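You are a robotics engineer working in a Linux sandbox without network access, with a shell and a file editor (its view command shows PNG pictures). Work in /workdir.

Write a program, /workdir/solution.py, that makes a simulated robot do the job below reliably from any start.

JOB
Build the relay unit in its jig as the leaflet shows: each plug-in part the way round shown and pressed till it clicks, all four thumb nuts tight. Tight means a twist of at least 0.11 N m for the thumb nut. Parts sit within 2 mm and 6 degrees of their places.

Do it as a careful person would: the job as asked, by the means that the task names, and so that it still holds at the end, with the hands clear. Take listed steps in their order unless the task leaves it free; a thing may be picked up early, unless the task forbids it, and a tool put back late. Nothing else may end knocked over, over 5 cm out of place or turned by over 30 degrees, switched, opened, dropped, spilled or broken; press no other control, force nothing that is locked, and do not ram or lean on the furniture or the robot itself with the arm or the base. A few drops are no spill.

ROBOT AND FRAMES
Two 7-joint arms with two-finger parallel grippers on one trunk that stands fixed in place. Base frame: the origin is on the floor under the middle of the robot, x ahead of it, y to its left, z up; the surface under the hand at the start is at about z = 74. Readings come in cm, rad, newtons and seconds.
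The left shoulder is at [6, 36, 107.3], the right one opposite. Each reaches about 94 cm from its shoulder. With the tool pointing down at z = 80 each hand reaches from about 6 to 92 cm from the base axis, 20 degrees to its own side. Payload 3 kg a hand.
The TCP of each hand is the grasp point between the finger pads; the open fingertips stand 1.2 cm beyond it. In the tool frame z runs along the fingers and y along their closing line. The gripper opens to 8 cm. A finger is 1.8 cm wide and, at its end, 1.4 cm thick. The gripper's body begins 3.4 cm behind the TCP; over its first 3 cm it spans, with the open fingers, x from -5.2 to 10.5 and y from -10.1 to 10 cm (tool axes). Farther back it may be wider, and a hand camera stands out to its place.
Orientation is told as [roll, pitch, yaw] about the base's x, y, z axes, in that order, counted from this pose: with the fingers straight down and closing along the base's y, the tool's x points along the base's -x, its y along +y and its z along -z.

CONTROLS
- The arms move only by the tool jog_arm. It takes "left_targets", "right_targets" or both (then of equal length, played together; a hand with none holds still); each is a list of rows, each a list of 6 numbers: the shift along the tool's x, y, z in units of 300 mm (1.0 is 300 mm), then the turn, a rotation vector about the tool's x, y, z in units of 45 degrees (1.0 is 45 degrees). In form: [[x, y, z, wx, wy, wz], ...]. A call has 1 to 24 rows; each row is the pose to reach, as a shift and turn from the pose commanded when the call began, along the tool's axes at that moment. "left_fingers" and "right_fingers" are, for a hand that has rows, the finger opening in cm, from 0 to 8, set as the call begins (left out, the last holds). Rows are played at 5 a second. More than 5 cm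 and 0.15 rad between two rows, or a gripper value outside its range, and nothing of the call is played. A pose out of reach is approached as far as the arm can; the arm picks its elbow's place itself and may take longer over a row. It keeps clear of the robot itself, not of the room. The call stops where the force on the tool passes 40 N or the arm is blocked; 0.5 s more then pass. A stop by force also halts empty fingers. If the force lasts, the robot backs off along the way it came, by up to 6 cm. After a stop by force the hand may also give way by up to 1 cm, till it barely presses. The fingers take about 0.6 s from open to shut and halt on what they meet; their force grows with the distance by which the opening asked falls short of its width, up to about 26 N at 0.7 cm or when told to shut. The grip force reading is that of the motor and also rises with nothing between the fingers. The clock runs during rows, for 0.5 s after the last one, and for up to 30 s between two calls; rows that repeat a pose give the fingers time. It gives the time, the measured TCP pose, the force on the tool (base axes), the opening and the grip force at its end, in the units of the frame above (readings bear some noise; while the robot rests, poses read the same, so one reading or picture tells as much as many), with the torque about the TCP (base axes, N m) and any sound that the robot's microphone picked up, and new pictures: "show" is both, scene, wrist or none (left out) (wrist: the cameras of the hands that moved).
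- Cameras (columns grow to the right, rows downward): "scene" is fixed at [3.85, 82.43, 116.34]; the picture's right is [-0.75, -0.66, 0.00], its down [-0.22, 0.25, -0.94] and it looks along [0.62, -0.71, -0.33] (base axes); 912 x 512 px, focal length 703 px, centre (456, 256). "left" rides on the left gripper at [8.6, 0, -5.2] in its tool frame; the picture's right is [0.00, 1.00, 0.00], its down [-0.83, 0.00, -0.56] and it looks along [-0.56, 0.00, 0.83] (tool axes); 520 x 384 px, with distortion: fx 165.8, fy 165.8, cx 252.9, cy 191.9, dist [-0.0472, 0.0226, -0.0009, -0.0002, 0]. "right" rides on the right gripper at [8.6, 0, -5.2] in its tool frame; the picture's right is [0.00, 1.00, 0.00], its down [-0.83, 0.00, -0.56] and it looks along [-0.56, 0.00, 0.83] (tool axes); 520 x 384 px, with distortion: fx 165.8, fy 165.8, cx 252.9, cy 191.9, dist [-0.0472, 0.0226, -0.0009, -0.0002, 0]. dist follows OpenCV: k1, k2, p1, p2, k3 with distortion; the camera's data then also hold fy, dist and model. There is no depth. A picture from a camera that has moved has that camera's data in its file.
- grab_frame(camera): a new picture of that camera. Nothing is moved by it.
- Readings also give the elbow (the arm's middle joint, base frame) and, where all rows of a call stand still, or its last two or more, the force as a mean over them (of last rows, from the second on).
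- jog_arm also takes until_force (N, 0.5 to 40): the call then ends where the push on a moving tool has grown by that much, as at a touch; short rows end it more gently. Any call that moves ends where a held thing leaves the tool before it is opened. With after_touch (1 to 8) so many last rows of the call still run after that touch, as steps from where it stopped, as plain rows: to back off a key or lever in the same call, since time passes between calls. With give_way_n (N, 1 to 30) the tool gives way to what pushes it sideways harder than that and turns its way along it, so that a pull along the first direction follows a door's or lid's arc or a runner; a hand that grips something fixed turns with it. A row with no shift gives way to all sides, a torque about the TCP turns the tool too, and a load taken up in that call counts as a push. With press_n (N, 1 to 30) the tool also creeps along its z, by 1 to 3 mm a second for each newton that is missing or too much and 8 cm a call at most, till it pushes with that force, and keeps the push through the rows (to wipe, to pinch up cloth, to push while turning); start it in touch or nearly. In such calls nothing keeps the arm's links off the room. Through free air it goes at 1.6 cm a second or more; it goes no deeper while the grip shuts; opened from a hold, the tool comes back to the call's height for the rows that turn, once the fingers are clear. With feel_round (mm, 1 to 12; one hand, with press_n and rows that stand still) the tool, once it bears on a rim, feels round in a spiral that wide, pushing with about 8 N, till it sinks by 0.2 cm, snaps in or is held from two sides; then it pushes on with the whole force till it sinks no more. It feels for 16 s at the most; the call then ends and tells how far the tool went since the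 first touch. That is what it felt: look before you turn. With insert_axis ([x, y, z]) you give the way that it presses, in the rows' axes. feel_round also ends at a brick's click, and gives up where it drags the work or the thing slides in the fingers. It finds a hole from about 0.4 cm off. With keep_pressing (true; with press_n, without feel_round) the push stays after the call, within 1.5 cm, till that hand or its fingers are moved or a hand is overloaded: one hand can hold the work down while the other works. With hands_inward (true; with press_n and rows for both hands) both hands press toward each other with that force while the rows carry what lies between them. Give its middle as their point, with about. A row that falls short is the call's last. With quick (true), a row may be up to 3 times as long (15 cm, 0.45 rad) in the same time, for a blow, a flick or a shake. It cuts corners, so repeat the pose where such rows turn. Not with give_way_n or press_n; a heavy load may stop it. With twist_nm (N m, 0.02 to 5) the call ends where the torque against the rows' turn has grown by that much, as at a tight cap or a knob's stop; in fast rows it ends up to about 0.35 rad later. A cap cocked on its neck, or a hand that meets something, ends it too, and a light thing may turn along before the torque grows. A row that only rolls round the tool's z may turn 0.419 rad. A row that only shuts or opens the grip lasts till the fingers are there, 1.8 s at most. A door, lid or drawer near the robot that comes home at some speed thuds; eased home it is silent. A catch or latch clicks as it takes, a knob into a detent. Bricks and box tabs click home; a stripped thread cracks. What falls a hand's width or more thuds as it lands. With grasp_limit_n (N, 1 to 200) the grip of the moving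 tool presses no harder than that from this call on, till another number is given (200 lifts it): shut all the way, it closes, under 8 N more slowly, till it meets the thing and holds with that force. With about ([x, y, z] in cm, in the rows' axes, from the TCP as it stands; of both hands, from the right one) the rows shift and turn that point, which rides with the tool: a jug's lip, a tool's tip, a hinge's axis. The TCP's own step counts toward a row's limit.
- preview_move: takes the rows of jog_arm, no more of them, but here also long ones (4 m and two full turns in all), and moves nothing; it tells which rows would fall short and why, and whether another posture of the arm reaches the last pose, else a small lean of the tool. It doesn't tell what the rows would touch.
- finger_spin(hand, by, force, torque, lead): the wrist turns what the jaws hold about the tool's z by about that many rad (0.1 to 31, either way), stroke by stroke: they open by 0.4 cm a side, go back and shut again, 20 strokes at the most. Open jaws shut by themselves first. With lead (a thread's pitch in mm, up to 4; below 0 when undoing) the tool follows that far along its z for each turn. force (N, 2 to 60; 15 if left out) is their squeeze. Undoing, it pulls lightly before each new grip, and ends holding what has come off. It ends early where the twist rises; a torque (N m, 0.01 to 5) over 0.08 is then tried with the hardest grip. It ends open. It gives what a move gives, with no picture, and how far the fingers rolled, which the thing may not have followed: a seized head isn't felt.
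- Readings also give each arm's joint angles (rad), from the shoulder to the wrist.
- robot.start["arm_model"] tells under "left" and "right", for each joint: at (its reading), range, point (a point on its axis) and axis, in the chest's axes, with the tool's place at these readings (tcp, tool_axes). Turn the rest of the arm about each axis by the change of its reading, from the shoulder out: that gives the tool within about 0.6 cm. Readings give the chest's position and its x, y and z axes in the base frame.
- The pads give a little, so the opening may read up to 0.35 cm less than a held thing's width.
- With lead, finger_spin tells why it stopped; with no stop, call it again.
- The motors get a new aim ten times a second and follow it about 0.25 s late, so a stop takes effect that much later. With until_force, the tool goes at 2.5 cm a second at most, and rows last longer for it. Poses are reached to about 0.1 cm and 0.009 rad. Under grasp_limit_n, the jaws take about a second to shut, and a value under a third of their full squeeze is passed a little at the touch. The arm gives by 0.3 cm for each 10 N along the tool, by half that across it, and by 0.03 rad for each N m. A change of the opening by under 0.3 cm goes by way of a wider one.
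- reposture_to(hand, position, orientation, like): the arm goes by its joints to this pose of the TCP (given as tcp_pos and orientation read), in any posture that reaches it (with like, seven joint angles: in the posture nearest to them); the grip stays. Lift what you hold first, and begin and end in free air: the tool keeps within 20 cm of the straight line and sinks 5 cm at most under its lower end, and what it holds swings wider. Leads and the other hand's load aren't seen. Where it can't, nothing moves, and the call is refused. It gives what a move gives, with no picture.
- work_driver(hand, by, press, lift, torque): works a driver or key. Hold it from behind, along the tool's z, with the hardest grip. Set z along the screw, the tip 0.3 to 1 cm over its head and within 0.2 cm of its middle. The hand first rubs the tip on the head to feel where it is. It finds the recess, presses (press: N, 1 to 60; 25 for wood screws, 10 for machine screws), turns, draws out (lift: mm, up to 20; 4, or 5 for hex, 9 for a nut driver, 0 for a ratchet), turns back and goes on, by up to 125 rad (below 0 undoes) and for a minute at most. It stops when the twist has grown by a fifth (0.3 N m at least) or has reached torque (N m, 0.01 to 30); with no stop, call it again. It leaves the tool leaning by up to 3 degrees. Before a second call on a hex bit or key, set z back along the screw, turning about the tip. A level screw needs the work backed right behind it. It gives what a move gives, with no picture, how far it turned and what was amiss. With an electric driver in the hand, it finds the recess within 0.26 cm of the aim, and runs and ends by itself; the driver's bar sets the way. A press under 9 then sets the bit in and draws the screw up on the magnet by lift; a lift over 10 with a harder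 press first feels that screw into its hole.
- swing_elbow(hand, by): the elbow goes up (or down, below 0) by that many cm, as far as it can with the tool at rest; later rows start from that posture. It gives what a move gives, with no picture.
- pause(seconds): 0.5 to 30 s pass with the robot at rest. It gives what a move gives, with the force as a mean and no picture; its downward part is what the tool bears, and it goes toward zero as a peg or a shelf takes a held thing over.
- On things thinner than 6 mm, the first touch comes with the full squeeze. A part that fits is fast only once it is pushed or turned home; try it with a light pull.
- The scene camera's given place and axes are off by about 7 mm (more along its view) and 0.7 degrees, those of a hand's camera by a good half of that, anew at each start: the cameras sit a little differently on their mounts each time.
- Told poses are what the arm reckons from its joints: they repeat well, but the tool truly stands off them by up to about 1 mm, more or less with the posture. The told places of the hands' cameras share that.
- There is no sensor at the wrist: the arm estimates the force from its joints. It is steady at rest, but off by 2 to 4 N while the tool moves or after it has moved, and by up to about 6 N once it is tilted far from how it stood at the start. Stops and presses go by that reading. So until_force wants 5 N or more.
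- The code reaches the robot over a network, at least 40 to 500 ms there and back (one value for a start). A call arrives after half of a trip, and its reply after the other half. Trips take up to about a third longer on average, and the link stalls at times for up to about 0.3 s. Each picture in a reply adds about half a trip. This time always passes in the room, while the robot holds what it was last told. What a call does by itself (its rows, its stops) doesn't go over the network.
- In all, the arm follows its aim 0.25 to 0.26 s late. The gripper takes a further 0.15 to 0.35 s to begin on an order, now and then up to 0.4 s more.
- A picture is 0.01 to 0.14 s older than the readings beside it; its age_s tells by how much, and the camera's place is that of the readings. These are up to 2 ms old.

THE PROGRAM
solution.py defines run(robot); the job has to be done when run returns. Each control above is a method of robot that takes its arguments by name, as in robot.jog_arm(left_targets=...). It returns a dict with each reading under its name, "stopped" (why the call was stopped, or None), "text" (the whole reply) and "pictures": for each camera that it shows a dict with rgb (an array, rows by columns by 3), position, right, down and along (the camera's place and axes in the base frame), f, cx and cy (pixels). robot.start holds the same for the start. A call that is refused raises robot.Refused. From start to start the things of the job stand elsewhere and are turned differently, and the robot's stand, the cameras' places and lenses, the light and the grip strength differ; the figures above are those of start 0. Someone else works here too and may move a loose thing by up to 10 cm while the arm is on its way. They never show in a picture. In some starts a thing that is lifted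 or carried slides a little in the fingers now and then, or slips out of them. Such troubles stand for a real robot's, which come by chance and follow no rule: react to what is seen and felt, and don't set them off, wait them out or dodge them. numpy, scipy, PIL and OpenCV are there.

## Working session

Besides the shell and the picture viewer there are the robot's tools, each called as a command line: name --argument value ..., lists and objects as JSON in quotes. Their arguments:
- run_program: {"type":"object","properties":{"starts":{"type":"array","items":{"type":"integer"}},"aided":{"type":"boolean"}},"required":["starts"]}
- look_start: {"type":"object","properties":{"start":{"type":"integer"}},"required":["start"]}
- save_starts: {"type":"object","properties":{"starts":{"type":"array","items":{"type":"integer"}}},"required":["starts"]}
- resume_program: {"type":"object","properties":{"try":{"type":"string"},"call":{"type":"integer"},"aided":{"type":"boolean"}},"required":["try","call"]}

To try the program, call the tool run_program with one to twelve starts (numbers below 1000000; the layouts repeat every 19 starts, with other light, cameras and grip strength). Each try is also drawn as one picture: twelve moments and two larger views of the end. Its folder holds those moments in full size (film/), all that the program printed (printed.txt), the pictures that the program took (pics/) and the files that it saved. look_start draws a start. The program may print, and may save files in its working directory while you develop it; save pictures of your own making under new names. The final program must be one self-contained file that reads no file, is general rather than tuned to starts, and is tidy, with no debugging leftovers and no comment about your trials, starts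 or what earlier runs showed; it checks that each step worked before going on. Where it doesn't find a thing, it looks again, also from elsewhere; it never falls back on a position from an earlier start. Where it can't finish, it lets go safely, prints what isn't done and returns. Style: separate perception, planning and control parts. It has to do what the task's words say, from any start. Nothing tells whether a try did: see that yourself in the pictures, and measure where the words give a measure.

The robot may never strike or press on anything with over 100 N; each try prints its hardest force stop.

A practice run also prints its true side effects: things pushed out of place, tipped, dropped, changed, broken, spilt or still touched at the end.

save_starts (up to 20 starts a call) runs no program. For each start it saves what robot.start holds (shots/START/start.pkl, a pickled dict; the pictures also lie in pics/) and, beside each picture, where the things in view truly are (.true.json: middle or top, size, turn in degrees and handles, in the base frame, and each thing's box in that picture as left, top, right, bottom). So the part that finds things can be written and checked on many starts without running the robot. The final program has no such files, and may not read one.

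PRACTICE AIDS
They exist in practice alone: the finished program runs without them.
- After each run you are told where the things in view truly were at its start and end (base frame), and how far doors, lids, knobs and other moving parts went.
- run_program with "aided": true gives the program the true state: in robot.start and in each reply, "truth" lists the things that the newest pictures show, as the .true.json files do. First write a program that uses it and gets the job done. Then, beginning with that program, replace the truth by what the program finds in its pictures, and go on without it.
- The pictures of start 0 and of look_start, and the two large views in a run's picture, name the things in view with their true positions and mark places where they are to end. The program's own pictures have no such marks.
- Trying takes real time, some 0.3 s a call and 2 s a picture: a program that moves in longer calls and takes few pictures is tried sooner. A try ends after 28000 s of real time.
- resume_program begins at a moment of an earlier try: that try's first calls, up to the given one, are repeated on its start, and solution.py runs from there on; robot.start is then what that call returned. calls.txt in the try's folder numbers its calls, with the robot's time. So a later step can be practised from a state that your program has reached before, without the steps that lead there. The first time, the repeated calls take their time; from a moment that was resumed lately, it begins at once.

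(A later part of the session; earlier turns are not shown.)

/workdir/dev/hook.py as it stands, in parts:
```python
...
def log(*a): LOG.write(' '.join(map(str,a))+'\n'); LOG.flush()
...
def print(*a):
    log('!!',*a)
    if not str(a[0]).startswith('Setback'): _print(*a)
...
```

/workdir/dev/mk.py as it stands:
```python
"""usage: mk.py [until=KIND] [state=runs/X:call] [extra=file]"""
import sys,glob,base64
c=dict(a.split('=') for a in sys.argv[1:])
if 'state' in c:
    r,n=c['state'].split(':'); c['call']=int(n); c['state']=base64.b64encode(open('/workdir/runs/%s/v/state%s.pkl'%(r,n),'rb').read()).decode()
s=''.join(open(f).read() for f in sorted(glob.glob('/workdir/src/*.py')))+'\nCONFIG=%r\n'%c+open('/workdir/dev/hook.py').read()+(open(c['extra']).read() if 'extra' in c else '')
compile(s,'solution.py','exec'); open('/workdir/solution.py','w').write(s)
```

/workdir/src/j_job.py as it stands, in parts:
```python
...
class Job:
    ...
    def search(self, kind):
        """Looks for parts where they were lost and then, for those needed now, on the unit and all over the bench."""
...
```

```bash
cd /workdir && cat src/b_catalogue.py src/e_scene.py
```

```text
# =============================================================================================
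# Catalogue. Each thing's frame has the axes of the leaflet's view from above: x to the right,
# y to the back. The origin lies under a small part's foot, and on the top face of a plate.
# =============================================================================================

STUDS = [(-7.1, 4.6), (7.1, 4.6), (-7.8, -4.6), (7.8, -4.6)]
STUD_HEIGHT, COLLAR_HEIGHT, BASE_HEIGHT = 6.0, 0.8, 1.2
BOARD_THICKNESS, COVER_THICKNESS, SPACER_HEIGHT = 0.16, 0.3, 4.0
SIDES = (-1, 1)

JIG = Shape([
    box('black', 0, 0, 20.92, 14.92, -BASE_HEIGHT + 0.04, -0.45),
    box('white', 0, 0, 17.92, 11.93, -0.45, 0),
    *(cylinder('brass', x, y, 1.12, 0, COLLAR_HEIGHT) for x, y in STUDS),
    cylinder('brass', 0, 0, 1.0, 0, COLLAR_HEIGHT),
    *(cylinder('grey', x, y, 0.48, COLLAR_HEIGHT, STUD_HEIGHT) for x, y in STUDS),
    *(box('white', 8.26 * a, 6.53 * b, 3.44, 0.9, -0.45, 0.25) for a in SIDES for b in SIDES),
    *(box('white', 9.53 * a, 5.05 * b, 0.9, 2.06, -0.45, 0.25) for a in SIDES for b in SIDES),
], pitch=0.5)

BOARD = Shape([
    box('green', 0, 0, 17, 11, -BOARD_THICKNESS, 0),
    box('blue', 0, -0.4, 2.36, 2.36, 0, 2.8),
    box('black', 0, -4.35, 1.18, 0.78, 0, 0.12),
    *(cylinder('brass', x, y, 0.98, 0, 0.01) for x, y in STUDS),
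    *(cylinder('any', x, y, 0.55, 0, 0.02) for x, y in STUDS),
    *(box('black', x, 3.1, 1.44, 2.86, 0, 0.66) for x in (-4.5, -1.5, 1.5, 4.5)),
    *(box('green', x, -4.4, 3.24, 1.44, 0, 0.66) for x in (-3.2, 3.2)),
    box('yellow', -6.4, -0.8, 1.02, 2.84, 0, 1.05),
    box('red', -3.7, -0.8, 1.02, 2.84, 0, 1.05),
    box('purple', 3.6, -0.8, 1.08, 3.44, 0, 1.03),
    box('white', 6.6, -0.8, 1.65, 2.8, 0, 1.0),
], pitch=0.35)

COVER = Shape([
    box('any', 0, 0, 17.96, 11.96, -COVER_THICKNESS + 0.03, 0),
    box('dark', 0, 0, 4.3, 1.12, 0, 1.78),
    box('yellow', 0, -4.75, 6.0, 1.36, 0, 0.02),
    *(cylinder('hole', x, y, 0.66, 0, 0.02) for x, y in STUDS),
], pitch=0.35)

RELAY = Shape([box('orange', 0, 0, 1.25, 2.86, 0.62, 2.88), box('dark', 0, 0, 0.98, 2.46, 0, 0.62),
               box('white', 0, 0.95, 0.8, 0.68, 2.88, 2.98)])
RED_FUSE, YELLOW_FUSE = (Shape([
    box(colour, 0, 0, 0.85, 2.85, 0.62, 2.66), box('grey', 0, 0, 0.6, 2.36, 0, 0.62),
    *(box('grey', 0, side, 0.26, 0.4, 2.66, 2.69) for side in SIDES)]) for colour in ('red', 'yellow'))
CARD = Shape([box('purple', -0.26, 0, 0.18, 3.38, 0.6, 3.46), box('purple', 0.09, 0, 0.52, 3.38, 0.6, 1.09),
              box('grey', 0.095, 0, 0.53, 2.77, 1.09, 3.15), box('dark', 0, 0, 0.54, 2.96, 0, 0.6)])
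CONVERTER = Shape([box('black', 0, 0, 1.55, 2.65, 0.62, 2.56), box('black', 0, 0, 1.25, 2.26, 0, 0.62),
                   cylinder('white', 0, 0.7, 0.71, 2.57, 2.6), box('dark', 0, 0, 1.55, 2.65, 2.56, 2.57)])
PLUG = Shape([box('green', 0, 0, 3.15, 1.45, 0.62, 2.37), box('dark', 0, 0, 2.86, 1.06, 0, 0.62),
              *(cylinder('mark', x, 0.22, 0.28, 2.37, 2.41) for x in spread(1.5, 0.5))])
SPACER = Shape([cylinder('white', 0, 0, 1.19, 0, SPACER_HEIGHT),
                cylinder('dark', 0, 0, 0.53, -0.01, SPACER_HEIGHT + 0.01)])
NUT = Shape([cylinder('brass', 0, 0, 1.96, 0.38, 1.28), cylinder('brass', 0, 0, 1.2, 0, 0.38),
             cylinder('dark', 0, 0, 0.49, -0.01, 1.29)])


@dataclass(eq=False)
class Kind:
    """A sort of part.

    Seats are where its origin belongs, told from the top of the base; entry is how far above a
    seat it meets its socket or stud. Telltales are the solids whose colours give it away, and the
    handle is what the fingers may grip. A half turn about any of the symmetries changes nothing.
    """
    name: str
    shape: Shape
    seats: list
    entry: float
    clicks: bool = True
    symmetries: tuple = ()
    telltales: tuple = (0,)
    handle: Solid = None

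    def __post_init__(self):
        self.handle = self.handle or self.shape.solids[0]
        self.is_plate, self.is_round = self.shape.radius > 5, self.handle.is_round
        self.marks = [solid.centre for solid in self.shape.solids
                      if self.clicks and solid.colour in ('white', 'mark')]


BOARD_TOP = COLLAR_HEIGHT + BOARD_THICKNESS
SOCKET_FLOOR = BOARD_TOP + 0.35
COVER_TOP = BOARD_TOP + SPACER_HEIGHT + COVER_THICKNESS
MAIN_BOARD = Kind('main board', BOARD, [(0, 0, BOARD_TOP)], STUD_HEIGHT - COLLAR_HEIGHT, clicks=False,
                  telltales=(1,), handle=BOARD.solids[1])
GUARD_COVER = Kind('guard cover', COVER, [(0, 0, COVER_TOP)], STUD_HEIGHT - COVER_TOP + COVER_THICKNESS,
                   clicks=False, telltales=(2, 1), handle=COVER.solids[1])
THUMB_NUT = Kind('thumb nut', NUT, [(*stud, COVER_TOP) for stud in STUDS], STUD_HEIGHT - COVER_TOP,
                 clicks=False, symmetries=(2,))
BUILD_ORDER = [
    MAIN_BOARD,
    Kind('relay', RELAY, [(x, 3.1, SOCKET_FLOOR) for x in (-4.5, -1.5, 1.5, 4.5)], 0.31),
    Kind('yellow fuse', YELLOW_FUSE, [(-6.4, -0.8, SOCKET_FLOOR)], 0.7, symmetries=(2,)),
    Kind('red fuse', RED_FUSE, [(-3.7, -0.8, SOCKET_FLOOR)], 0.7, symmetries=(2,)),
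    Kind('power converter', CONVERTER, [(6.6, -0.8, SOCKET_FLOOR)], 0.65, telltales=(0, 2)),
    Kind('logic card', CARD, [(3.6, -0.8, SOCKET_FLOOR)], 0.68, handle=box('any', 0, 0, 0.7, 3.3, 1.09, 3.17)),
    Kind('terminal plug', PLUG, [(x, -4.4, SOCKET_FLOOR) for x in (-3.2, 3.2)], 0.31),
    Kind('spacer', SPACER, [(*stud, BOARD_TOP) for stud in STUDS], STUD_HEIGHT - BOARD_TOP, clicks=False,
         symmetries=(0, 1, 2)),
    GUARD_COVER,
    THUMB_NUT,
]

# What is fixed to the bench around the jig, told from the point of the bench top under the jig.
BENCH_FRONT, BENCH_BACK, BENCH_LEFT, BENCH_RIGHT = -39.0, 38.0, -56.0, 62.0
MAT_LEFT, MAT_RIGHT = -41.0, 55.0
TRAY_HEIGHT = 0.5
BENCH_TOP = Shape([box('any', 0, -1.5, 240, 80, -3, 0)], pitch=50)
WALL = Shape([box('any', 0, 43.5, 240, 10, 0, 120)], pitch=50)
TRAYS = Shape([
    box('dark', -26, -4.5, 19, 17, -1, TRAY_HEIGHT), box('dark', 26, -8, 19, 10, -1, TRAY_HEIGHT),
    *(cylinder('grey', x, -5.5, 0.35, TRAY_HEIGHT, 1.8) for x in (18.8, 23.6, 28.4, 33.2)),
    *(box('black', x, y, 1, 12, 0, 1) for x, y in ((-31, 13.5), (-21, 13.5), (21, 6.5), (31, 6.5))),
    box('black', -26, 13.5, 9, 2, 0, 0.2), box('black', 26, 6.5, 9, 2, 0, 0.2),
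    *(box('grey', 11.6 * side, 0, 2.2, 2.3, -1, 0.22) for side in SIDES),
    *(cylinder('grey', 11.7 * side, 0, 0.9, 0.22, 0.45) for side in SIDES)], pitch=0.8)
POCKETS = [*((x, 6, 1.75, 3.15) for x in (-7.2, -2.4, 2.4, 7.2)), (-7.2, 0, 1.35, 3.15), (-2.4, 0, 1.35, 3.15),
           (2.4, 0, 1.35, 3.75), (7.2, 0, 1.95, 3.05), (-4, -6, 3.55, 1.75), (4, -6, 3.55, 1.75)]
POCKET_RIMS = Shape([
    box('dark', x + a * (width - 0.3) / 2, y + b * (depth - 0.3) / 2, 0.3 if a else width, 0.3 if b else depth,
        TRAY_HEIGHT, 0.93)
    for x, y, width, depth in POCKETS for a, b in ((1, 0), (-1, 0), (0, 1), (0, -1))], pitch=50)
NEIGHBOUR = Shape([box('motley', -68.3, -5.2, 40, 15.2, 0, 1.2), box('motley', -73, -4, 38, 16, 0, 5.5),
                   box('motley', -68.6, 12, 40, 13, 0, 1.5)], pitch=50)
LEAFLET, LEAFLET_TILT = Shape([box('white', 0, 0, 42.0, 0.02, 0, 30.0)], pitch=1), turn(X, -28)
LEAFLET_BULK = [(Shape([box('motley', 0, 0.25, 42.6, 0.7, -0.4, 30.3)], pitch=50), LEAFLET_TILT),
                (Shape([box('motley', 0, 7.5, 42.4, 15, 0, 0.3), box('motley', 0, 11.5, 22, 8, 0, 13)], pitch=50),
                 shift())]
FURNITURE = [(BENCH_TOP, shift()), (WALL, shift()), (TRAYS, shift()), (POCKET_RIMS, shift(-26, -4.5)),
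             (NEIGHBOUR, shift()), *((shape, shift(-70.8, 18.4) @ place) for shape, place in LEAFLET_BULK)]

# The hand, in the tool frame.
DOWN = pose(np.diag([-1.0, 1.0, -1.0]))
HAND_CAMERA = turn(Y, -34.2) @ turn(Z, 90)
HAND_CAMERA[:3, 3] = 8.63, 0, -5.2
PALM = Shape([box('any', 0, 0, 4.0, 20.4, -6.0, -3.45), box('any', 0, 0, 5.4, 20.8, -12.8, -6.0),
              box('any', -3.9, 0, 2.7, 3.4, -8.5, -4.7), box('any', 0, 0, 7.6, 19, -15.5, -11.2),
              cylinder('any', 0, 0, 9.2, -27, -11.0)], pitch=50)
HAND_BODY = [
    (PALM, shift()),
    (Shape([box('any', 0, 0, 2.7, 2.7, -2.9, -0.3)], pitch=50), HAND_CAMERA),
    (Shape([box('any', 3, 0, 7, 1.2, -0.6, 0.6)], pitch=50), shift(3, 0, -9.7) @ turn(Y, -24))]


@functools.lru_cache
def fingers(opening, margin=0.0):
    tiers = ((1.8, 1.36, -1.1, 1.2 + margin), (2.0, 2.0, -2.0, -1.1), (2.1, 2.65, -3.6, -2.0))
    return Shape([box('any', 0, side * (opening + thick + margin) / 2, wide + 2 * margin,
                      thick + margin, low, high)
                  for side in SIDES for wide, thick, low, high in tiers], pitch=50)


@dataclass(eq=False)
class Part:
    """A part, the seat that it is fitted in, and the close pictures of it where it lies."""
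    kind: Kind
    pose: np.ndarray
    seat: tuple = None
    views: tuple = ()

    @property
    def middle(self):
        return carry(self.pose, self.kind.shape.middle)

    @property
    def placed(self):
        return self.kind.shape, self.pose


class Scene:
    """What is known to be where, which parts have gone astray, and which arm had a mishap at which pose."""

    def __init__(self, jig):
        self.leaflet, self.parts, self.lost, self.mishaps = None, [], [], []
        self.anchor(jig)

    def anchor(self, jig):
        self.jig = shift(*jig[:3, 3]) @ turn(Z, heading(jig[:, 0]))
        self.bench = self.jig @ shift(z=-BASE_HEIGHT)

    def things(self, *without):
        """Shape and pose of everything but the given parts; the bench top comes first."""
        return [*((shape, self.bench @ place) for shape, place in FURNITURE), (JIG, self.jig),
                *((shape, self.leaflet @ place) for shape, place in LEAFLET_BULK if self.leaflet is not None),
                *(part.placed for part in self.parts if part not in without)]

    def loose(self, kind=None):
        return [part for part in self.parts if part.seat is None and kind in (None, part.kind)]

    def fitted(self, kind=None):
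        return [part for part in self.parts if part.seat is not None and kind in (None, part.kind)]

    def open_seats(self, kind):
        return [seat for seat in kind.seats if seat not in [part.seat for part in self.fitted(kind)]]

    def missing(self, kind):
        return len(self.open_seats(kind)) - len(self.loose(kind))

    @property
    def clutter_top(self):
        """A level above all parts whose places are not known; a lost plate may lie on the tips of the studs."""
        return self.bench[2, 3] + (10.3 if self.missing(MAIN_BOARD) or self.missing(GUARD_COVER) else 5.3)

    def discover(self, views, around=None):
        """Adds the missing parts that the pictures show, on the whole bench or around a point, and gives them."""
        known = len(self.parts)
        low, high = np.array([BENCH_LEFT, BENCH_FRONT, 0.3]), np.array([BENCH_RIGHT, BENCH_BACK, 4.2])
        if around is not None:
            x, y, _ = carry(inverse(self.bench), around)
            low[:2], high = np.maximum(low[:2], (x - 18, y - 18)), np.r_[np.minimum(high[:2], (x + 18, y + 18)), 8.5]
        for plates in (True, False):
            kinds = [kind for kind in BUILD_ORDER if kind.is_plate == plates and self.missing(kind)]
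            ballot = kinds and Ballot(views, self.things(), self.bench, low, high)
            for kind in sorted(kinds, key=lambda each: len(each.telltales)):
                self.parts += [Part(kind, sighting.pose) for sighting in
                               find_parts(views, ballot, kind, self.missing(kind), self.things())]
        return self.parts[known:]

    def lose(self, part, since=None):
        """Notes where to look for a part: at its last place, and along its way from an earlier one."""
        way = (part.pose if since is None else since)[:2, 3] - part.pose[:2, 3]
        self.parts.remove(part)
        self.lost += [(part.kind, np.r_[part.middle[:2] + share * way, self.bench[2, 3] + 1])
                      for share in np.linspace(0, 1, 1 + int(np.ceil((length(way) - 6) / 20)))]

    def confirm(self, views, part):
        """Refines a loose part's pose from close pictures, and tells how sure it is that the part is there.

        Where they show it on the same spot but another way round, its earlier pictures have a say too.
        """
        kind, others = part.kind, self.things(part)
        anchor = kind.shape.solids[kind.telltales[0]].centre
        spot = carry(part.pose, anchor)
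        sighting = recognise(views, kind, spot, anchor, others, [part.pose])
        earlier = part.views[-8:] if length(carry(sighting.pose, anchor) - spot) < 0.5 else ()
        if earlier and separation(nearest_twin(kind, sighting.pose, part.pose), part.pose)[1] > 45:
            joint = recognise([*earlier, *views], kind, spot, anchor, others, [part.pose, sighting.pose])
            sighting = joint if joint.quality > sighting.quality - 0.15 else sighting
        if sighting.quality > LIKELY:
            part.pose, part.views = sighting.pose, (*earlier, *views)
        return sighting.quality

    def doubt(self, point):
        """Gives up the poses of the loose parts round a point, so that they are looked for anew."""
        for part in self.loose():
            if length(part.middle - point) < 12:
                self.lose(part)

    def seat_under(self, part):
        """The open seat that a part stands in or just over, or None."""
        offsets = {seat: part.pose[:3, 3] - carry(self.jig, seat) for seat in self.open_seats(part.kind)}
        return next((seat for seat, offset in offsets.items()
                     if length(offset[:2]) < 0.6 and abs(offset[2]) < 0.7 and lean(part.pose) < 20), None)

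    def shows(self, views, part, enough=LIKELY, degrees=None):
        """Whether the pictures show a part at the pose that it was just given."""
        fit = fit_pose(views, *part.placed, (5, 3, 2, 1.5), stiffness_of(0.15, 2), self.things(part))
        distance, angle = separation(fit.pose, part.pose)
        return fit.support > enough and distance < 0.25 and angle < (degrees or (1.2 if part.kind.is_plate else 5))

    def lacks(self, view, part):
        """Whether a picture has a clear sight of a part's place, and the part is not there."""
        in_sight = view.sees(carry(part.pose, [part.kind.handle.centre]), self.things(part)).all()
        return in_sight and not self.shows([view], part, 0.3, 6)

    def mark_fitted(self, part, seat):
        part.seat, part.pose = seat, nearest_twin(part.kind, self.jig @ shift(*seat), part.pose)

    def seat_pose(self, views, part, seat):
        """Where the pictures put a seat: sockets go by the board, all else by the base and its studs."""
        carrier = self.fitted(MAIN_BOARD)[0] if part.kind.clicks else None
        shape, place = carrier.placed if carrier else (JIG, self.jig)
        others = [each for each in self.things(carrier) if each[0] is not JIG]
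        fit = fit_pose(views, shape, place, (4, 2.5, 1.5, 1.5), stiffness_of(0.08, 0.15), others)
        return (fit.pose if fit.support > 0.45 else place) @ shift(*seat) @ shift(z=-BOARD_TOP if carrier else 0)
```

```bash
cd /workdir && python3 dev/mk.py state=020_start39:250 extra=dev/x_pop.py cap=2400 && cat dev/hook.py && sed -n 262,276p runs/020_start39/calls.txt | cut -c1-200
```

```text
# ---- development hooks
import pickle, time, os, traceback, base64
LOG=open('log.txt','w'); T00=time.time(); STATE=dict(n=0,views=0,t=0)
def log(*a): LOG.write(' '.join(map(str,a))+'\n'); LOG.flush()
_print=print
def print(*a):
    log('!!',*a)
    if not str(a[0]).startswith('Setback'): _print(*a)
np.set_printoptions(precision=2,suppress=True,linewidth=200)
def deg(s): return np.r_[s[:3],np.degrees(s[3:])].round(2)
def wrap(owner,name,after=None,before=None):
    f=owner[name] if isinstance(owner,dict) else getattr(owner,name)
    def g(*a,**k):
        pre=before(*a,**k) if before else None
        r=f(*a,**k)
        if after: after(r,pre,*a,**k)
        return r
    g.__name__=name
    owner.__setitem__(name,g) if isinstance(owner,dict) else setattr(owner,name,g)
class Cap(BaseException): pass
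def _call(r,pre,link,control,**k):
    STATE['n']+=1
    if time.time()-T00>float(CONFIG.get('cap',2400)): raise Cap()
    if r.get('truth'): STATE['truth']=r['truth']
    if control=='preview_move' and 'short' in r['text']: log('   #%d preview'%STATE['n'],r['text'][r['text'].find('('):][:110],link.readings[('left' if 'left_targets' in k else 'right')+'_joint angles'])
    if control in('grab_frame','preview_move'): return
    s=k.get('hand') or ('left' if 'left_targets' in k else 'right'); STATE['t']=r.get('time_s')
    log('   #%d t%.0f %s %s'%(STATE['n'],r.get('time_s',0),control[:6],s[0]),len(k.get(s+'_targets',())),{a:(round(b,2) if isinstance(b,float) else b) for a,b in k.items() if 'targets' not in a and a not in('hand','insert_axis')} or '',r.get(s+'_tcp_pos'),'F',r.get(s+'_force'),'Mz',r.get(s+'_moment',[0]*3)[2],'w',r.get(s+'_gripper_width'),r.get(s+'_finger_force'),r['stopped'] or '',r.get('heard',''),r.get('fingers rolled',''),*[l for l in r['text'].splitlines() if 'felt' in l or 'reach' in l or 'touch' in l])
wrap(Link,'call',_call)
os.makedirs('v',exist_ok=True)
def scene_state(sc): return sc and (sc.jig,sc.leaflet,[(p.kind.name,p.pose,p.seat) for p in sc.parts],[(k.name,p) for k,p in sc.lost])
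def _look(v,pre,cam,scene=None):
    v.id=STATE['views']; STATE['views']+=1
    pickle.dump((dict(v.__dict__),scene_state(scene),STATE.get('truth')),open('v/%03d.pkl'%v.id,'wb'))
wrap(Camera,'look',_look)
def _adv(job,kind):
    pickle.dump((scene_state(job.scene),{s:(c.mount,c.offsets,c.gains,c.arm.bias,c.arm.aim) for s,c in job.cameras.items()}),open('v/state%d.pkl'%STATE['n'],'wb'))
    log('== %s after call %d, t %.0f real %.0f'%(kind.name,STATE['n'],STATE['t'],time.time()-T00))
wrap(Job,'advance',None,_adv)
def _plan(t,t0,sc,R,parts):
    log('  PLAN',*(('NONE',[(p.middle,round(lean(p.pose))) for p in parts]) if t is None else (t.side,t.part.kind.name,t.part.middle,'lean %.0f'%lean(t.part.pose),'->',t.seat[:2] if t.seat else ('STAGE',t.goal[:2,3],round(lean(t.goal))),'cost %.1f depth %.2f w %.2f'%(t.cost,t.grip.depth,t.grip.width),'tilts',[round(180-lean(q@t.grip.tool)) for q in (t.part.pose,t.goal)])),'%.0fs'%(time.time()-t0))
wrap(globals(),'plan_transfer',_plan,lambda *a:time.time())
def _rec(s,pre,views,kind,spot,anchor,others,hints=()):
    if len(hints): log('  confirm v',[v.id for v in views],'q%.2f s%.2f'%(s.quality,s.support),deg(step_between(hints[0],s.pose)),carry(s.pose,kind.shape.middle),'lean %.0f'%lean(s.pose),'mark %.2f'%mark_contrast(views,kind,s.pose,others))
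wrap(globals(),'recognise',_rec)
wrap(globals(),'fit_in_hand',lambda f,pre,v,kind,held,*a:log('  inhand v%d s%.2f'%(v.id,f.support),deg(step_between(shift(),f.pose@inverse(held))),'origin moved',(f.pose-held)[:3,3]))
wrap(Scene,'seat_pose',lambda P,pre,sc,views,part,seat:log('  seat',deg(step_between(sc.jig@shift(*seat),P))))
wrap(Scene,'discover',lambda r,pre,sc,views,around=None:log('  discover',[v.id for v in views],[(p.kind.name,p.middle.round(1).tolist(),round(lean(p.pose))) for p in sc.parts[pre:]],'missing',[k.name for k in BUILD_ORDER if sc.missing(k)]),lambda sc,*a:len(sc.parts))
def _seated(r,pre,sc,views,part,e=None,d=None):
    if r and e: return
    f=fit_pose(views,*part.placed,(5,3,2,1.5),stiffness_of(.15,2),sc.things(part)); log('  SEATED',r,[v.id for v in views],'s%.2f'%f.support,deg(step_between(part.pose,f.pose)))
wrap(Scene,'shows',_seated)
wrap(Handling,'start_nut',lambda r,pre,h,goal,target:log('  nut on',r,'at',deg(step_between(goal,h.arm.tool@h.hand.held))))
wrap(Handling,'press_home',lambda r,pre,h,goal,target:log('  home',r,'at',deg(step_between(goal,h.arm.tool@h.hand.held))))
wrap(globals(),'calibrate',lambda r,pre,*a:log('  cal',deg(step_between(shift(),r[0])),deg(step_between(shift(),r[1]))))
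if CONFIG.get('drop'):
    RNG=np.random.default_rng(int(time.time()*1e6)%2**31); _go=Hand.try_to_go; _follow=Arm.follow
    def try_to_go(hand,*a,**k):
        p=hand.part; STATE['drop']=p and (not p.kind.is_plate or CONFIG.get('plates')) and getattr(p.kind,'drops',0)<(1+(len(p.kind.seats)>2)+(p.kind is THUMB_NUT)) and RNG.random()<float(CONFIG['drop'])/(1 if p.kind is THUMB_NUT else len(p.kind.seats)**.7) and p
        try: return _go(hand,*a,**k)
        finally: STATE['drop']=None
    def follow(arm,poses,opening=None,settle=1):
        p=STATE.pop('drop',None)
        if not p or len(poses)<6: return _follow(arm,poses,opening,settle)
        k=RNG.integers(1,len(poses)-2); p.kind.drops=getattr(p.kind,'drops',0)+1
        _follow(arm,poses[:k],None,0); log('  DROP',p.kind.name,'at',carry(poses[k+1],np.zeros(3)))
        arm.play(poses[k:k+6],arm.opening+.8); arm.set_fingers(0)
        t=arm.link.call('grab_frame',camera='scene').get('truth') or []
        log('  TRUTH',[(q['centre'],q['tilt']) for q in t if p.kind.name in q['name']])
        raise Setback('test drop')
    Hand.try_to_go=try_to_go; Arm.follow=follow
if CONFIG.get('nospin'):
    def _spin(arm,angle):
        arm.link.call('finger_spin',hand=arm.side,by=4,force=15,torque=NUT_TORQUE,lead=THREAD_LEAD); arm.aim=arm.tool; return True
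    Arm.spin=_spin; _cs=Handling.check_seated
    Handling.check_seated=lambda h,goal,seat:h.scene.mark_fitted(h.part,seat) if h.kind is THUMB_NUT else _cs(h,goal,seat)
_run=run
def run(robot):
    try:
        if CONFIG.get('until'): 
            f=Job.fit_all; names=[k.name for k in BUILD_ORDER]
            Job.fit_all=lambda job,kind:f(job,kind) if names.index(kind.name)<=names.index(CONFIG['until']) else None
        if CONFIG.get('state'):
            def survey(job):
                (j,l,P,L),cams=pickle.loads(base64.b64decode(CONFIG['state'])); K={k.name:k for k in BUILD_ORDER}
                sc=job.scene=Scene(j); sc.leaflet=l; sc.parts=[Part(K[n],p,s) for n,p,s in P]; sc.lost=[(K[q[0]],q[1] if len(q)==2 else q[1][:3,3]) for q in L]; STATE['n']=CONFIG['call']
                for s,c in job.cameras.items(): c.mount,c.offsets,c.gains,c.arm.bias,c.arm.aim=cams[s]
                job.hands={s:Hand(c,sc) for s,c in job.cameras.items()}
            Job.survey=survey
        _run(robot)
    except Cap: print('dev: time cap')
    except Exception:
        log(traceback.format_exc()); raise
    log('END real %.0f'%(time.time()-T00))
262 579.0 s jog_arm
263 581.0 s jog_arm
264 581.7 s preview_move
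265 586.5 s jog_arm
266 587.0 s grab_frame
267 589.5 s jog_arm
268 590.0 s grab_frame
269 592.1 s jog_arm
270 594.4 s jog_arm
271 597.1 s jog_arm
272 598.7 s jog_arm
273 600.9 s jog_arm
274 603.5 s preview_move
275 608.3 s jog_arm
276 608.8 s grab_frame
```

resume_program --try "020_start39" --call 271 --aided true

```text
start 39: the program ran to its end; ended at 1633 s after 570 calls; force stops 0; side effects: none; picture: runs/022_start39/film.png
truly, at the start (base frame, cm): main board middle [73.8, 15.0, 76.5], turned -90.0 degrees; long spacer middle [74.0, 0.8, 76.0], turned -76.0 degrees; long spacer middle [56.1, 2.4, 76.0], turned 71.0 degrees; long spacer middle [33.7, -25.4, 76.0], turned -97.0 degrees; long spacer middle [70.9, -19.2, 76.0], turned -19.0 degrees; guard cover middle [68.0, -41.4, 76.0], turned 90.0 degrees; plug-in relay middle [40.3, -8.8, 75.5], turned 138.0 degrees; plug-in relay middle [49.2, -5.2, 75.5], turned -10.0 degrees; plug-in relay middle [36.4, 22.4, 75.5], turned 52.0 degrees; plug-in relay middle [72.5, -8.6, 75.5], turned -124.0 degrees; red fuse middle [32.6, 17.3, 75.3], turned 150.0 degrees; yellow fuse middle [70.3, 26.9, 75.3], turned -80.0 degrees; logic card middle [55.8, 12.6, 76.2], turned -90.0 degrees; power converter middle [89.5, 6.8, 75.3], turned -38.0 degrees; terminal plug middle [40.6, 18.3, 75.2], turned 82.0 degrees; terminal plug middle [63.2, 30.6, 75.2], turned -13.0 degrees
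truly, at the end (base frame, cm): main board middle [60.4, -11.1, 77.5], turned -90.0 degrees; long spacer middle [74.0, 0.8, 76.0], turned -76.0 degrees; long spacer middle [56.1, 2.4, 76.0], turned 71.0 degrees; long spacer middle [33.7, -25.4, 76.0], turned -97.0 degrees; long spacer middle [70.9, -19.2, 76.0], turned -19.0 degrees; guard cover middle [68.0, -41.4, 76.0], turned 90.0 degrees; plug-in relay middle [63.5, -12.6, 78.0], turned -90.0 degrees; plug-in relay middle [63.4, -6.6, 78.0], turned -90.0 degrees; plug-in relay middle [63.5, -9.6, 78.0], turned -90.0 degrees; plug-in relay middle [62.9, -18.2, 76.8], turned -90.0 degrees; red fuse middle [59.6, -7.4, 77.8], turned 90.0 degrees; yellow fuse middle [59.5, -5.6, 77.8], turned -90.0 degrees; logic card middle [59.6, -14.7, 78.2], turned -90.0 degrees; power converter middle [55.8, -32.9, 75.8], turned 121.0 degrees; terminal plug middle [40.6, 18.3, 75.2], turned 82.0 degrees; terminal plug middle [63.2, 30.6, 75.2], turned -13.0 degrees
The relay unit is built.
```

```bash
cd /workdir && grep "^X" runs/022*/log.txt | cut -c1-230
```

```text
X first  pop
X ['card:(-0.17)', 'conv: snap(-0.15)']
X card 0.2 0 w 0.87 dF [-0.3  0.4 -0.4] sprang [ 0.   -0.05] down  shut  push  open  up  
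X card 0.2 0.1 w 0.9 dF [-0.1  2.7  2.1] sprang [-0.01 -0.01] down  shut  push  open  up  
X card 0.2 -0.1 w 0.9 dF [ 0.1  0.7 -0.2] sprang [0.02 0.06] down  shut  push  open  pop up  ['card:(-0.16)', 'conv: snap(-0.15)']
X card 0.2 0.2 w 0.9 dF [-0.5  3.9  0.9] sprang [-0.01 -0.1 ] down  shut  push  open  up  
X card 0.2 -0.2 w 0.9 dF [-2.2 -1.1  0.6] sprang [0.03 0.04] down  shut  push  open  pop up  ['card:(-0.15)', 'conv: snap(-0.16)']
X card 0.32 0 w 0.9 dF [ 0.5  0.4 -0.3] sprang [0. 0.] down  shut  push  open  up  
X card 0.32 0.1 w 0.87 dF [-1.5  0.5 -2.4] sprang [ 0.   -0.02] down  shut  push  open  pop up  ['card:(-0.16)', 'conv: snap(-0.13)']
X card 0.32 -0.1 w 0.9 dF [-1.5  1.5  1. ] sprang [0.02 0.01] down  shut  push  open  up  
X card 0.32 0.2 w 0.9 dF [-1.2  5.6  0.9] sprang [-0.01 -0.01] down  shut  push  open  pop up  ['card:(-0.14)', 'conv: snap(-0.15)']
X card 0.32 -0.2 w 0.9 dF [-0.3 -0.6 -2.9] sprang [0. 0.] down  shut  push  open  up  
X card blocked 
X card blocked 
X card 0.5 -0.1 w 1.14 dF [1.5 0.9 0.6] sprang [-0.01  0.  ] down  shut  push  open  up  
X card 0.5 0.2 w 1.11 dF [-0.6  1.5  2.1] sprang [ 0.04 -0.11] down  shut  push  open  up  
X card 0.5 -0.2 w 1.14 dF [-1.5  0.3 -1.1] sprang [0.05 0.06] down  shut  push  open  up  
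X card 0.7 0 w 1.35 dF [ 0.4 -0.1 -0.3] sprang [0.01 0.  ] down  shut  push  open  pop up  ['card:(-0.16)', 'conv: snap(-0.15)']
X card 0.9 0 w 1.53 dF [ 0.5 -0.2  0.4] sprang [-0.01  0.03] down  shut  push  open  up  
X card 1.1 0 w 1.65 dF [-0.9 -0.1 -0.5] sprang [0.02 0.09] down  shut  push  open  up  pop ['card:(-0.12)', 'conv:(-0.50)']
X card 1.3 0 w 1.95 dF [1.  1.6 1.6] sprang [0. 0.] down  shut  push  open  up  
X relay 0.2 0 w 1.38 dF [-0.5 -0.1  0.4] sprang [0. 0.] down  shut  push  open  pop, pop up  ['own:(-0.09)', 'l: snap(-0.08)', 'r: snap(-0.08)']
X relay 0.2 0.1 w 1.44 dF [-1.8  0.9  1.6] sprang [ 0.03 -0.07] down  shut  push  open  pop, pop up  ['own:(-0.07)', 'l: snap(-0.08)', 'r: snap(-0.08)']
X relay 0.2 -0.1 w 1.41 dF [ 1.5 -1.3  0.7] sprang [0.01 0.01] down  shut  push  open  pop, pop up  ['own:(-0.08)', 'l: snap(-0.10)', 'r: snap(-0.09)']
X relay 0.2 0.2 w 1.5 dF [0.7 2.9 1.7] sprang [ 0.   -0.09] down  shut  push  open  pop, pop up  ['own:(-0.08)', 'l: snap(-0.07)', 'r:(0.10)']
X relay 0.2 -0.2 w 1.41 dF [-0.9 -0.4 -0.5] sprang [0.09 0.07] down  shut  push  open  pop up  ['own:(-0.09)', 'l: snap(-0.08)', 'r:(0.08)']
X relay 0.32 0 w 1.53 dF [ 0.6 -0.2  0.6] sprang [0.01 0.  ] down  shut  push  open  up  
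X relay 0.32 0.1 w 1.56 dF [ 0.2 -0.2  0.2] sprang [-0.01 -0.02] down  shut  push  open  pop up  ['own:(-0.09)', 'l: snap(-0.08)', 'r:(-0.48)']
X relay 0.32 -0.1 w 1.53 dF [-0.8 -1.6 -0.6] sprang [0. 0.] down  shut  push  open  up  
X relay 0.32 0.2 w 1.53 dF [-1.5  3.2 -0.6] sprang [ 0.05 -0.11] down  shut  push  open  up  
X relay 0.32 -0.2 w 1.53 dF [-0.3 -4.1  0.1] sprang [0.07 0.02] down  shut  push  open  up  
X relay 0.5 0 w 1.74 dF [0.  0.  0.1] sprang [0.   0.01] down  shut  push  open  up  
X relay 0.5 0.1 w 1.74 dF [1.1 2.  0.9] sprang [-0.01 -0.01] down  shut  push  open  up  
X relay 0.5 -0.1 w 1.74 dF [-0.7 -1.   0.3] sprang [-0.01  0.01] down  shut  push  open  up  
X relay 0.5 0.2 w 1.74 dF [-0.5  4.   1.4] sprang [0.   0.01] down  shut  push  open  up  
X relay 0.5 -0.2 w 1.74 dF [ 0.3 -2.1 -1.2] sprang [-0.04  0.1 ] down  shut  push  open  up  
X relay 0.7 0 w 1.95 dF [1.7 1.8 2.9] sprang [-0.02  0.  ] down  shut  push  open  up  
X fuse 0.2 0 w 1.02 dF [0.2 0.  0.3] sprang [-0.01  0.  ] down  shut  push  open  up  
X fuse 0.2 0.1 w 1.02 dF [ 0.3  2.8 -1.3] sprang [0. 0.] down  shut  push  open  up  
X fuse 0.2 -0.1 w 1.02 dF [ 2.2 -0.2  0.3] sprang [0.   0.01] down  shut  push  open  pop up  ['red:(-0.18)', 'yel: snap(-0.19)']
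X fuse 0.2 0.2 w 1.08 dF [ 0.3  5.5 -0.1] sprang [-0.01 -0.07] down  shut  push  open  pop up  ['red:(-0.18)', 'yel: snap(-0.16)']
X fuse 0.2 -0.2 w 1.02 dF [ 1.6 -2.7  1.7] sprang [0.01 0.1 ] down  shut  push  open  up  
X fuse blocked 
X fuse blocked 
X fuse 0.32 -0.1 w 1.14 dF [ 0.1 -1.  -1.1] sprang [0. 0.] down  shut  push  open  up  
X fuse 0.32 0.2 w 1.17 dF [-0.3  3.6  1.7] sprang [-0.02 -0.12] down  shut  push  open  up  
X fuse 0.32 -0.2 w 1.14 dF [-0.7 -3.8 -0.4] sprang [0.03 0.05] down  shut  push  open  up  
X fuse 0.5 0 w 1.35 dF [-0.7  0.4  0.9] sprang [ 0.   -0.01] down  shut  push  open  up  
X fuse 0.5 0.1 w 1.35 dF [ 0.1 -0.2 -0.6] sprang [-0.04 -0.1 ] down  shut  push  open  up  
X fuse 0.5 -0.1 w 1.35 dF [-2.2 -2.5  0.8] sprang [0.   0.01] down  shut  push  open  up  
X fuse 0.5 0.2 w 1.35 dF [0.4 2.5 1.2] sprang [ 0.01 -0.13] down  shut  push  open  up  
X fuse 0.5 -0.2 w 1.35 dF [-0.9 -3.6  1. ] sprang [0.02 0.05] down  shut  push  open  up  
X fuse 0.7 0 w 1.53 dF [ 0.3 -0.8 -0.6] sprang [ 0.   -0.01] down  shut  push  open  up  
X fuse 0.9 0 w 1.74 dF [0.2 0.4 0.4] sprang [ 0.   -0.01] down  shut  push  open  up  
X fuse 1.1 0 w 1.89 dF [-0.2 -0.2 -0.1] sprang [-0.01 -0.01] down  shut  push  open  up  pop ['red:(-0.18)', 'yel:(-0.50)']
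X fuse blocked 
```

View /workdir/runs/022_start39/film.png

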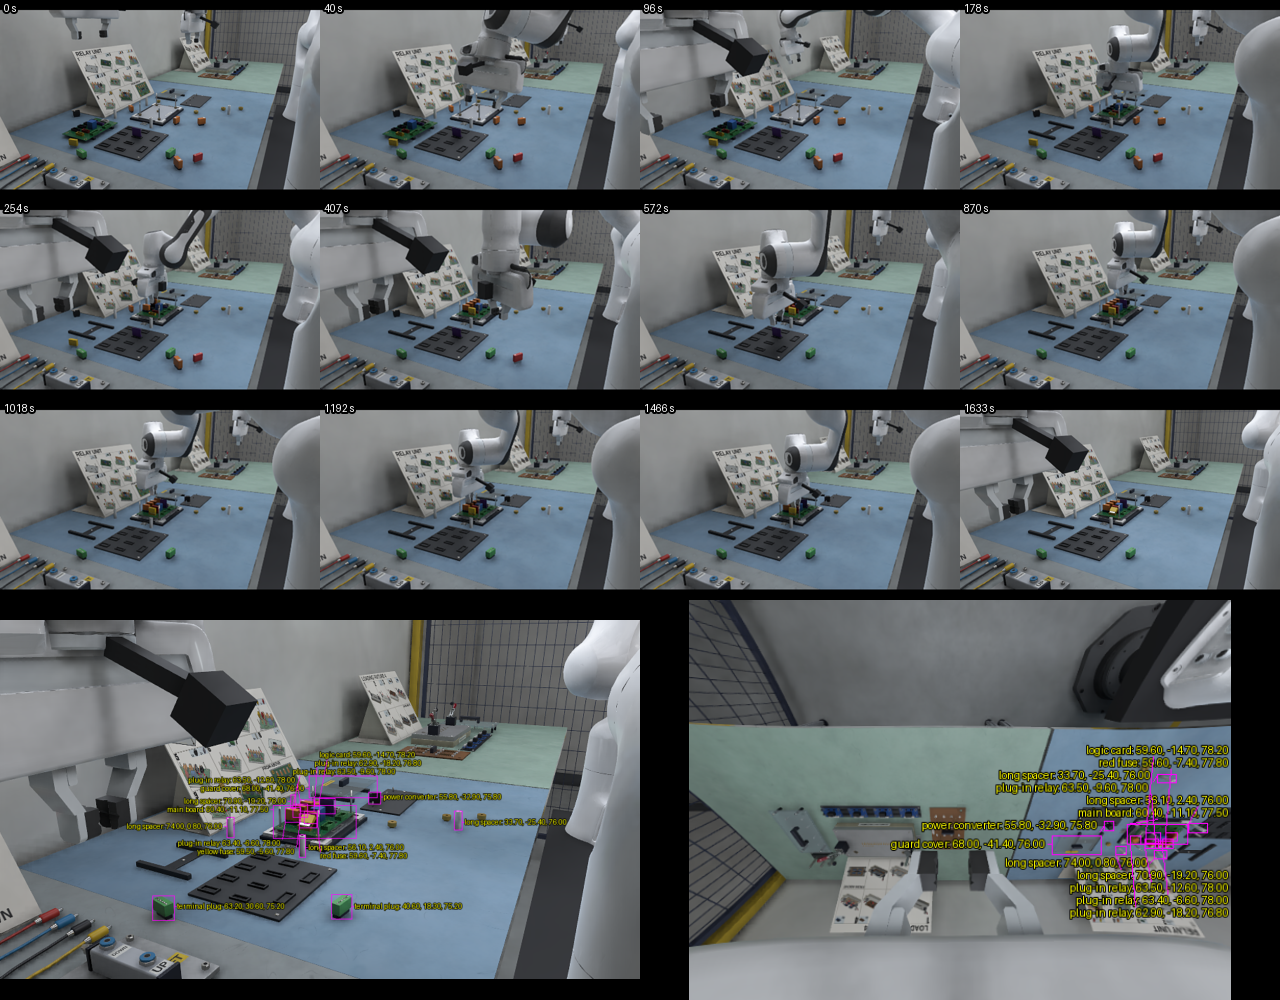

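```bash
cd /workdir && cat > /tmp/rel.py <<'E'
import re,glob,sys
d='runs/022_start39'
T={int(l.split()[0]):float(l.split()[1]) for l in open(d+'/calls.txt') if l[0].isdigit()}
print(min(T),max(T))
L=[l for l in open(d+'/log.txt') if l.startswith('   #')]
off=max(T)-int(re.match(r'   #(\d+)',L[-1]).group(1))
pw=None;pc=None
for l in L:
    n=int(re.match(r'   #(\d+)',l).group(1)); m=re.search(r"fingers': ([\d.]+)",l); w=re.search(r' w ([\d.]+) ([\d.-]+)',l)
    if not w: continue
    if m and pc==0 and ' l 1 ' in l: print(n,'held',pw,'ask',m.group(1),'got',w.group(1),'dt %.1f'%(T[n+off]-T[n+off-1]),'POP' if 'pop' in l else '')
    if m: pc=float(m.group(1))
    pw=w.group(1)
E
python3 /tmp/rel.py
```

```text
1 841
266 held 0.63 ask 0.83 got 0.87 dt 1.7 
274 held 0.63 ask 0.83 got 0.9 dt 1.7 
282 held 0.63 ask 0.83 got 0.9 dt 1.7 POP
298 held 0.63 ask 0.83 got 0.9 dt 1.7 
306 held 0.63 ask 0.83 got 0.9 dt 1.7 POP
322 held 0.63 ask 0.95 got 0.9 dt 1.7 
330 held 0.63 ask 0.95 got 0.87 dt 1.7 POP
346 held 0.63 ask 0.95 got 0.9 dt 1.7 
354 held 0.63 ask 0.95 got 0.9 dt 2.2 POP
370 held 0.63 ask 0.95 got 0.9 dt 1.7 
386 held 0.63 ask 1.13 got 1.14 dt 1.9 
394 held 0.63 ask 1.13 got 1.11 dt 1.6 
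402 held 0.63 ask 1.13 got 1.14 dt 1.6 
410 held 0.63 ask 1.33 got 1.35 dt 1.9 POP
426 held 0.63 ask 1.53 got 1.53 dt 1.6 
434 held 0.63 ask 1.73 got 1.65 dt 1.4 
450 held 0.63 ask 1.93 got 1.95 dt 1.9 
458 held 1.23 ask 1.43 got 1.38 dt 1.8 POP
478 held 1.23 ask 1.43 got 1.44 dt 1.8 POP
498 held 1.23 ask 1.43 got 1.41 dt 1.8 POP
518 held 1.23 ask 1.43 got 1.5 dt 2.1 POP
538 held 1.23 ask 1.43 got 1.41 dt 1.8 POP
558 held 1.23 ask 1.55 got 1.53 dt 1.7 
566 held 1.23 ask 1.55 got 1.56 dt 1.7 POP
586 held 1.23 ask 1.55 got 1.53 dt 1.7 
594 held 1.23 ask 1.55 got 1.53 dt 1.7 
602 held 1.23 ask 1.55 got 1.53 dt 1.7 
610 held 1.23 ask 1.73 got 1.74 dt 1.6 
618 held 1.23 ask 1.73 got 1.74 dt 1.8 
626 held 1.23 ask 1.73 got 1.74 dt 1.5 
634 held 1.23 ask 1.73 got 1.74 dt 2.0 
642 held 1.23 ask 1.73 got 1.74 dt 1.6 
650 held 1.23 ask 1.93 got 1.95 dt 1.8 
658 held 0.84 ask 1.04 got 1.02 dt 1.9 
666 held 0.84 ask 1.04 got 1.02 dt 1.8 
674 held 0.84 ask 1.04 got 1.02 dt 2.1 POP
690 held 0.84 ask 1.04 got 1.08 dt 1.7 POP
706 held 0.84 ask 1.04 got 1.02 dt 1.8 
722 held 0.84 ask 1.16 got 1.14 dt 1.7 
730 held 0.84 ask 1.16 got 1.17 dt 1.7 
738 held 0.84 ask 1.16 got 1.14 dt 1.7 
746 held 0.84 ask 1.34 got 1.35 dt 1.7 
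754 held 0.84 ask 1.34 got 1.35 dt 1.6 
762 held 0.84 ask 1.34 got 1.35 dt 1.4 
770 held 0.84 ask 1.34 got 1.35 dt 1.9 
778 held 0.84 ask 1.34 got 1.35 dt 1.6 
786 held 0.84 ask 1.54 got 1.53 dt 1.6 
794 held 0.84 ask 1.74 got 1.74 dt 1.6 
802 held 0.84 ask 1.94 got 1.89 dt 1.4 
```

```bash
cd /workdir && ls runs/021_start31; cat runs/021_start31/printed.txt | cut -c1-260 | head -50; cat runs/021_start31/solution.py 2>/dev/null | head -50
```

```text
calls.txt
film
film.png
log.txt
pics
printed.txt
solution.py
import numpy as np, time
def run(robot):
    f=open('log.txt','w'); s=[1]
    def go(w,move=False,**k):
        s[0]*=-1
        r=robot.jog_arm(left_targets=[[0,0,0.00002*s[0]*move,0,0,0]],left_fingers=w,**({'right_targets':[[0,0,0.01*s[0],0,0,0]]} if move else {}),**k); return r
    def trace(name,w,**k):
        t0=robot.pause(seconds=0.5)['time_s']; r=go(w,True,**k); out=[(round(r['time_s']-t0,2),r['left_gripper_width'])]
        for _ in range(3):
            r=robot.preview_move(left_targets=[[0,0,0,0,0,0]])
            if 'left_gripper_width' in r: out.append((round(r['time_s']-t0,2),r['left_gripper_width']))
        r=robot.pause(seconds=1); out.append((round(r['time_s']-t0,2),r['left_gripper_width'],r['left_finger_force']))
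        print(name,w,out,file=f,flush=True)
    for i in range(14):
        go(0); trace('from0',1.67)
    for i in range(8):
        go(0); trace('soft',1.0); trace('  then',1.56)
    for i in range(8):
        go(0); trace('from0',1.53)
    for i in range(8):
        go(0); trace('from0',1.40)
    for i in range(8):
        go(0,grasp_limit_n=5); trace('limit5',1.67)
    print(robot.preview_move(left_targets=[[0,0,0,0,0,0]]).keys(), robot.grab_frame(camera='left').keys(),file=f)
```

```bash
cd /workdir && cat runs/021_start31/log.txt | cut -c1-150 | awk 'NR<=30 || NR>46' ; tail -1 runs/021_start31/log.txt | cut -c1-900
```

```text
from0 1.67 [(1.3, 1.72), (3.1, 1.72, 0.0)]
from0 1.67 [(1.3, 1.72), (3.1, 1.72, 0.1)]
from0 1.67 [(1.3, 1.72), (3.2, 1.72, 0.0)]
from0 1.67 [(1.3, 1.72), (3.2, 1.72, 0.1)]
from0 1.67 [(1.2, 1.72), (3.1, 1.72, 0.1)]
from0 1.67 [(1.3, 1.72), (3.2, 1.72, 0.0)]
from0 1.67 [(1.3, 1.72), (3.2, 1.72, 0.1)]
from0 1.67 [(1.3, 1.72), (3.1, 1.72, 0.2)]
from0 1.67 [(1.3, 1.72), (3.1, 1.72, 0.0)]
from0 1.67 [(1.3, 1.72), (3.2, 1.72, 0.0)]
from0 1.67 [(1.5, 1.72), (3.4, 1.72, 0.0)]
from0 1.67 [(1.3, 1.72), (3.2, 1.72, 0.1)]
from0 1.67 [(1.3, 1.72), (3.2, 1.72, 0.1)]
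from0 1.67 [(1.3, 1.72), (3.2, 1.72, 0.1)]
soft 1.0 [(1.3, 1.25), (3.1, 1.25, 19.4)]
  then 1.56 [(1.3, 1.56), (3.1, 1.56, 0.1)]
soft 1.0 [(1.3, 1.25), (3.1, 1.25, 19.0)]
  then 1.56 [(1.3, 1.56), (3.2, 1.56, 0.1)]
soft 1.0 [(1.2, 1.25), (3.1, 1.25, 19.5)]
  then 1.56 [(1.3, 1.56), (3.1, 1.56, 0.1)]
soft 1.0 [(1.2, 1.25), (3.1, 1.25, 19.7)]
  then 1.56 [(1.3, 1.56), (3.1, 1.56, 0.0)]
soft 1.0 [(1.3, 1.25), (3.2, 1.25, 19.6)]
  then 1.56 [(1.3, 1.56), (3.2, 1.56, 0.2)]
soft 1.0 [(1.3, 1.25), (3.2, 1.25, 19.9)]
  then 1.56 [(1.3, 1.56), (3.2, 1.56, 0.0)]
soft 1.0 [(1.2, 1.25), (3.3, 1.25, 18.9)]
  then 1.56 [(1.3, 1.56), (3.1, 1.56, 0.1)]
soft 1.0 [(1.3, 1.25), (3.2, 1.25, 19.1)]
  then 1.56 [(1.3, 1.56), (3.2, 1.56, 0.1)]
limit5 1.67 [(1.3, 1.69), (3.2, 1.69, 0.1)]
limit5 1.67 [(1.5, 2.29), (3.4, 1.56, 0.0)]
limit5 1.67 [(1.3, 1.98), (3.2, 1.61, 0.0)]
limit5 1.67 [(1.2, 1.69), (3.1, 1.69, 0.2)]
limit5 1.67 [(1.4, 1.98), (3.4, 1.56, 0.0)]
limit5 1.67 [(1.7, 1.56), (3.7, 1.77, 0.0)]
limit5 1.67 [(1.3, 1.66), (3.2, 1.66, 0.1)]
limit5 1.67 [(1.3, 1.69), (3.2, 1.69, 0.0)]
dict_keys(['stopped', 'text', 'every row is in reach', 'truth', 'pictures']) dict_keys(['stopped', 'text', 'taken', 'truth', 'pictures'])
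dict_keys(['stopped', 'text', 'every row is in reach', 'truth', 'pictures']) dict_keys(['stopped', 'text', 'taken', 'truth', 'pictures'])
```

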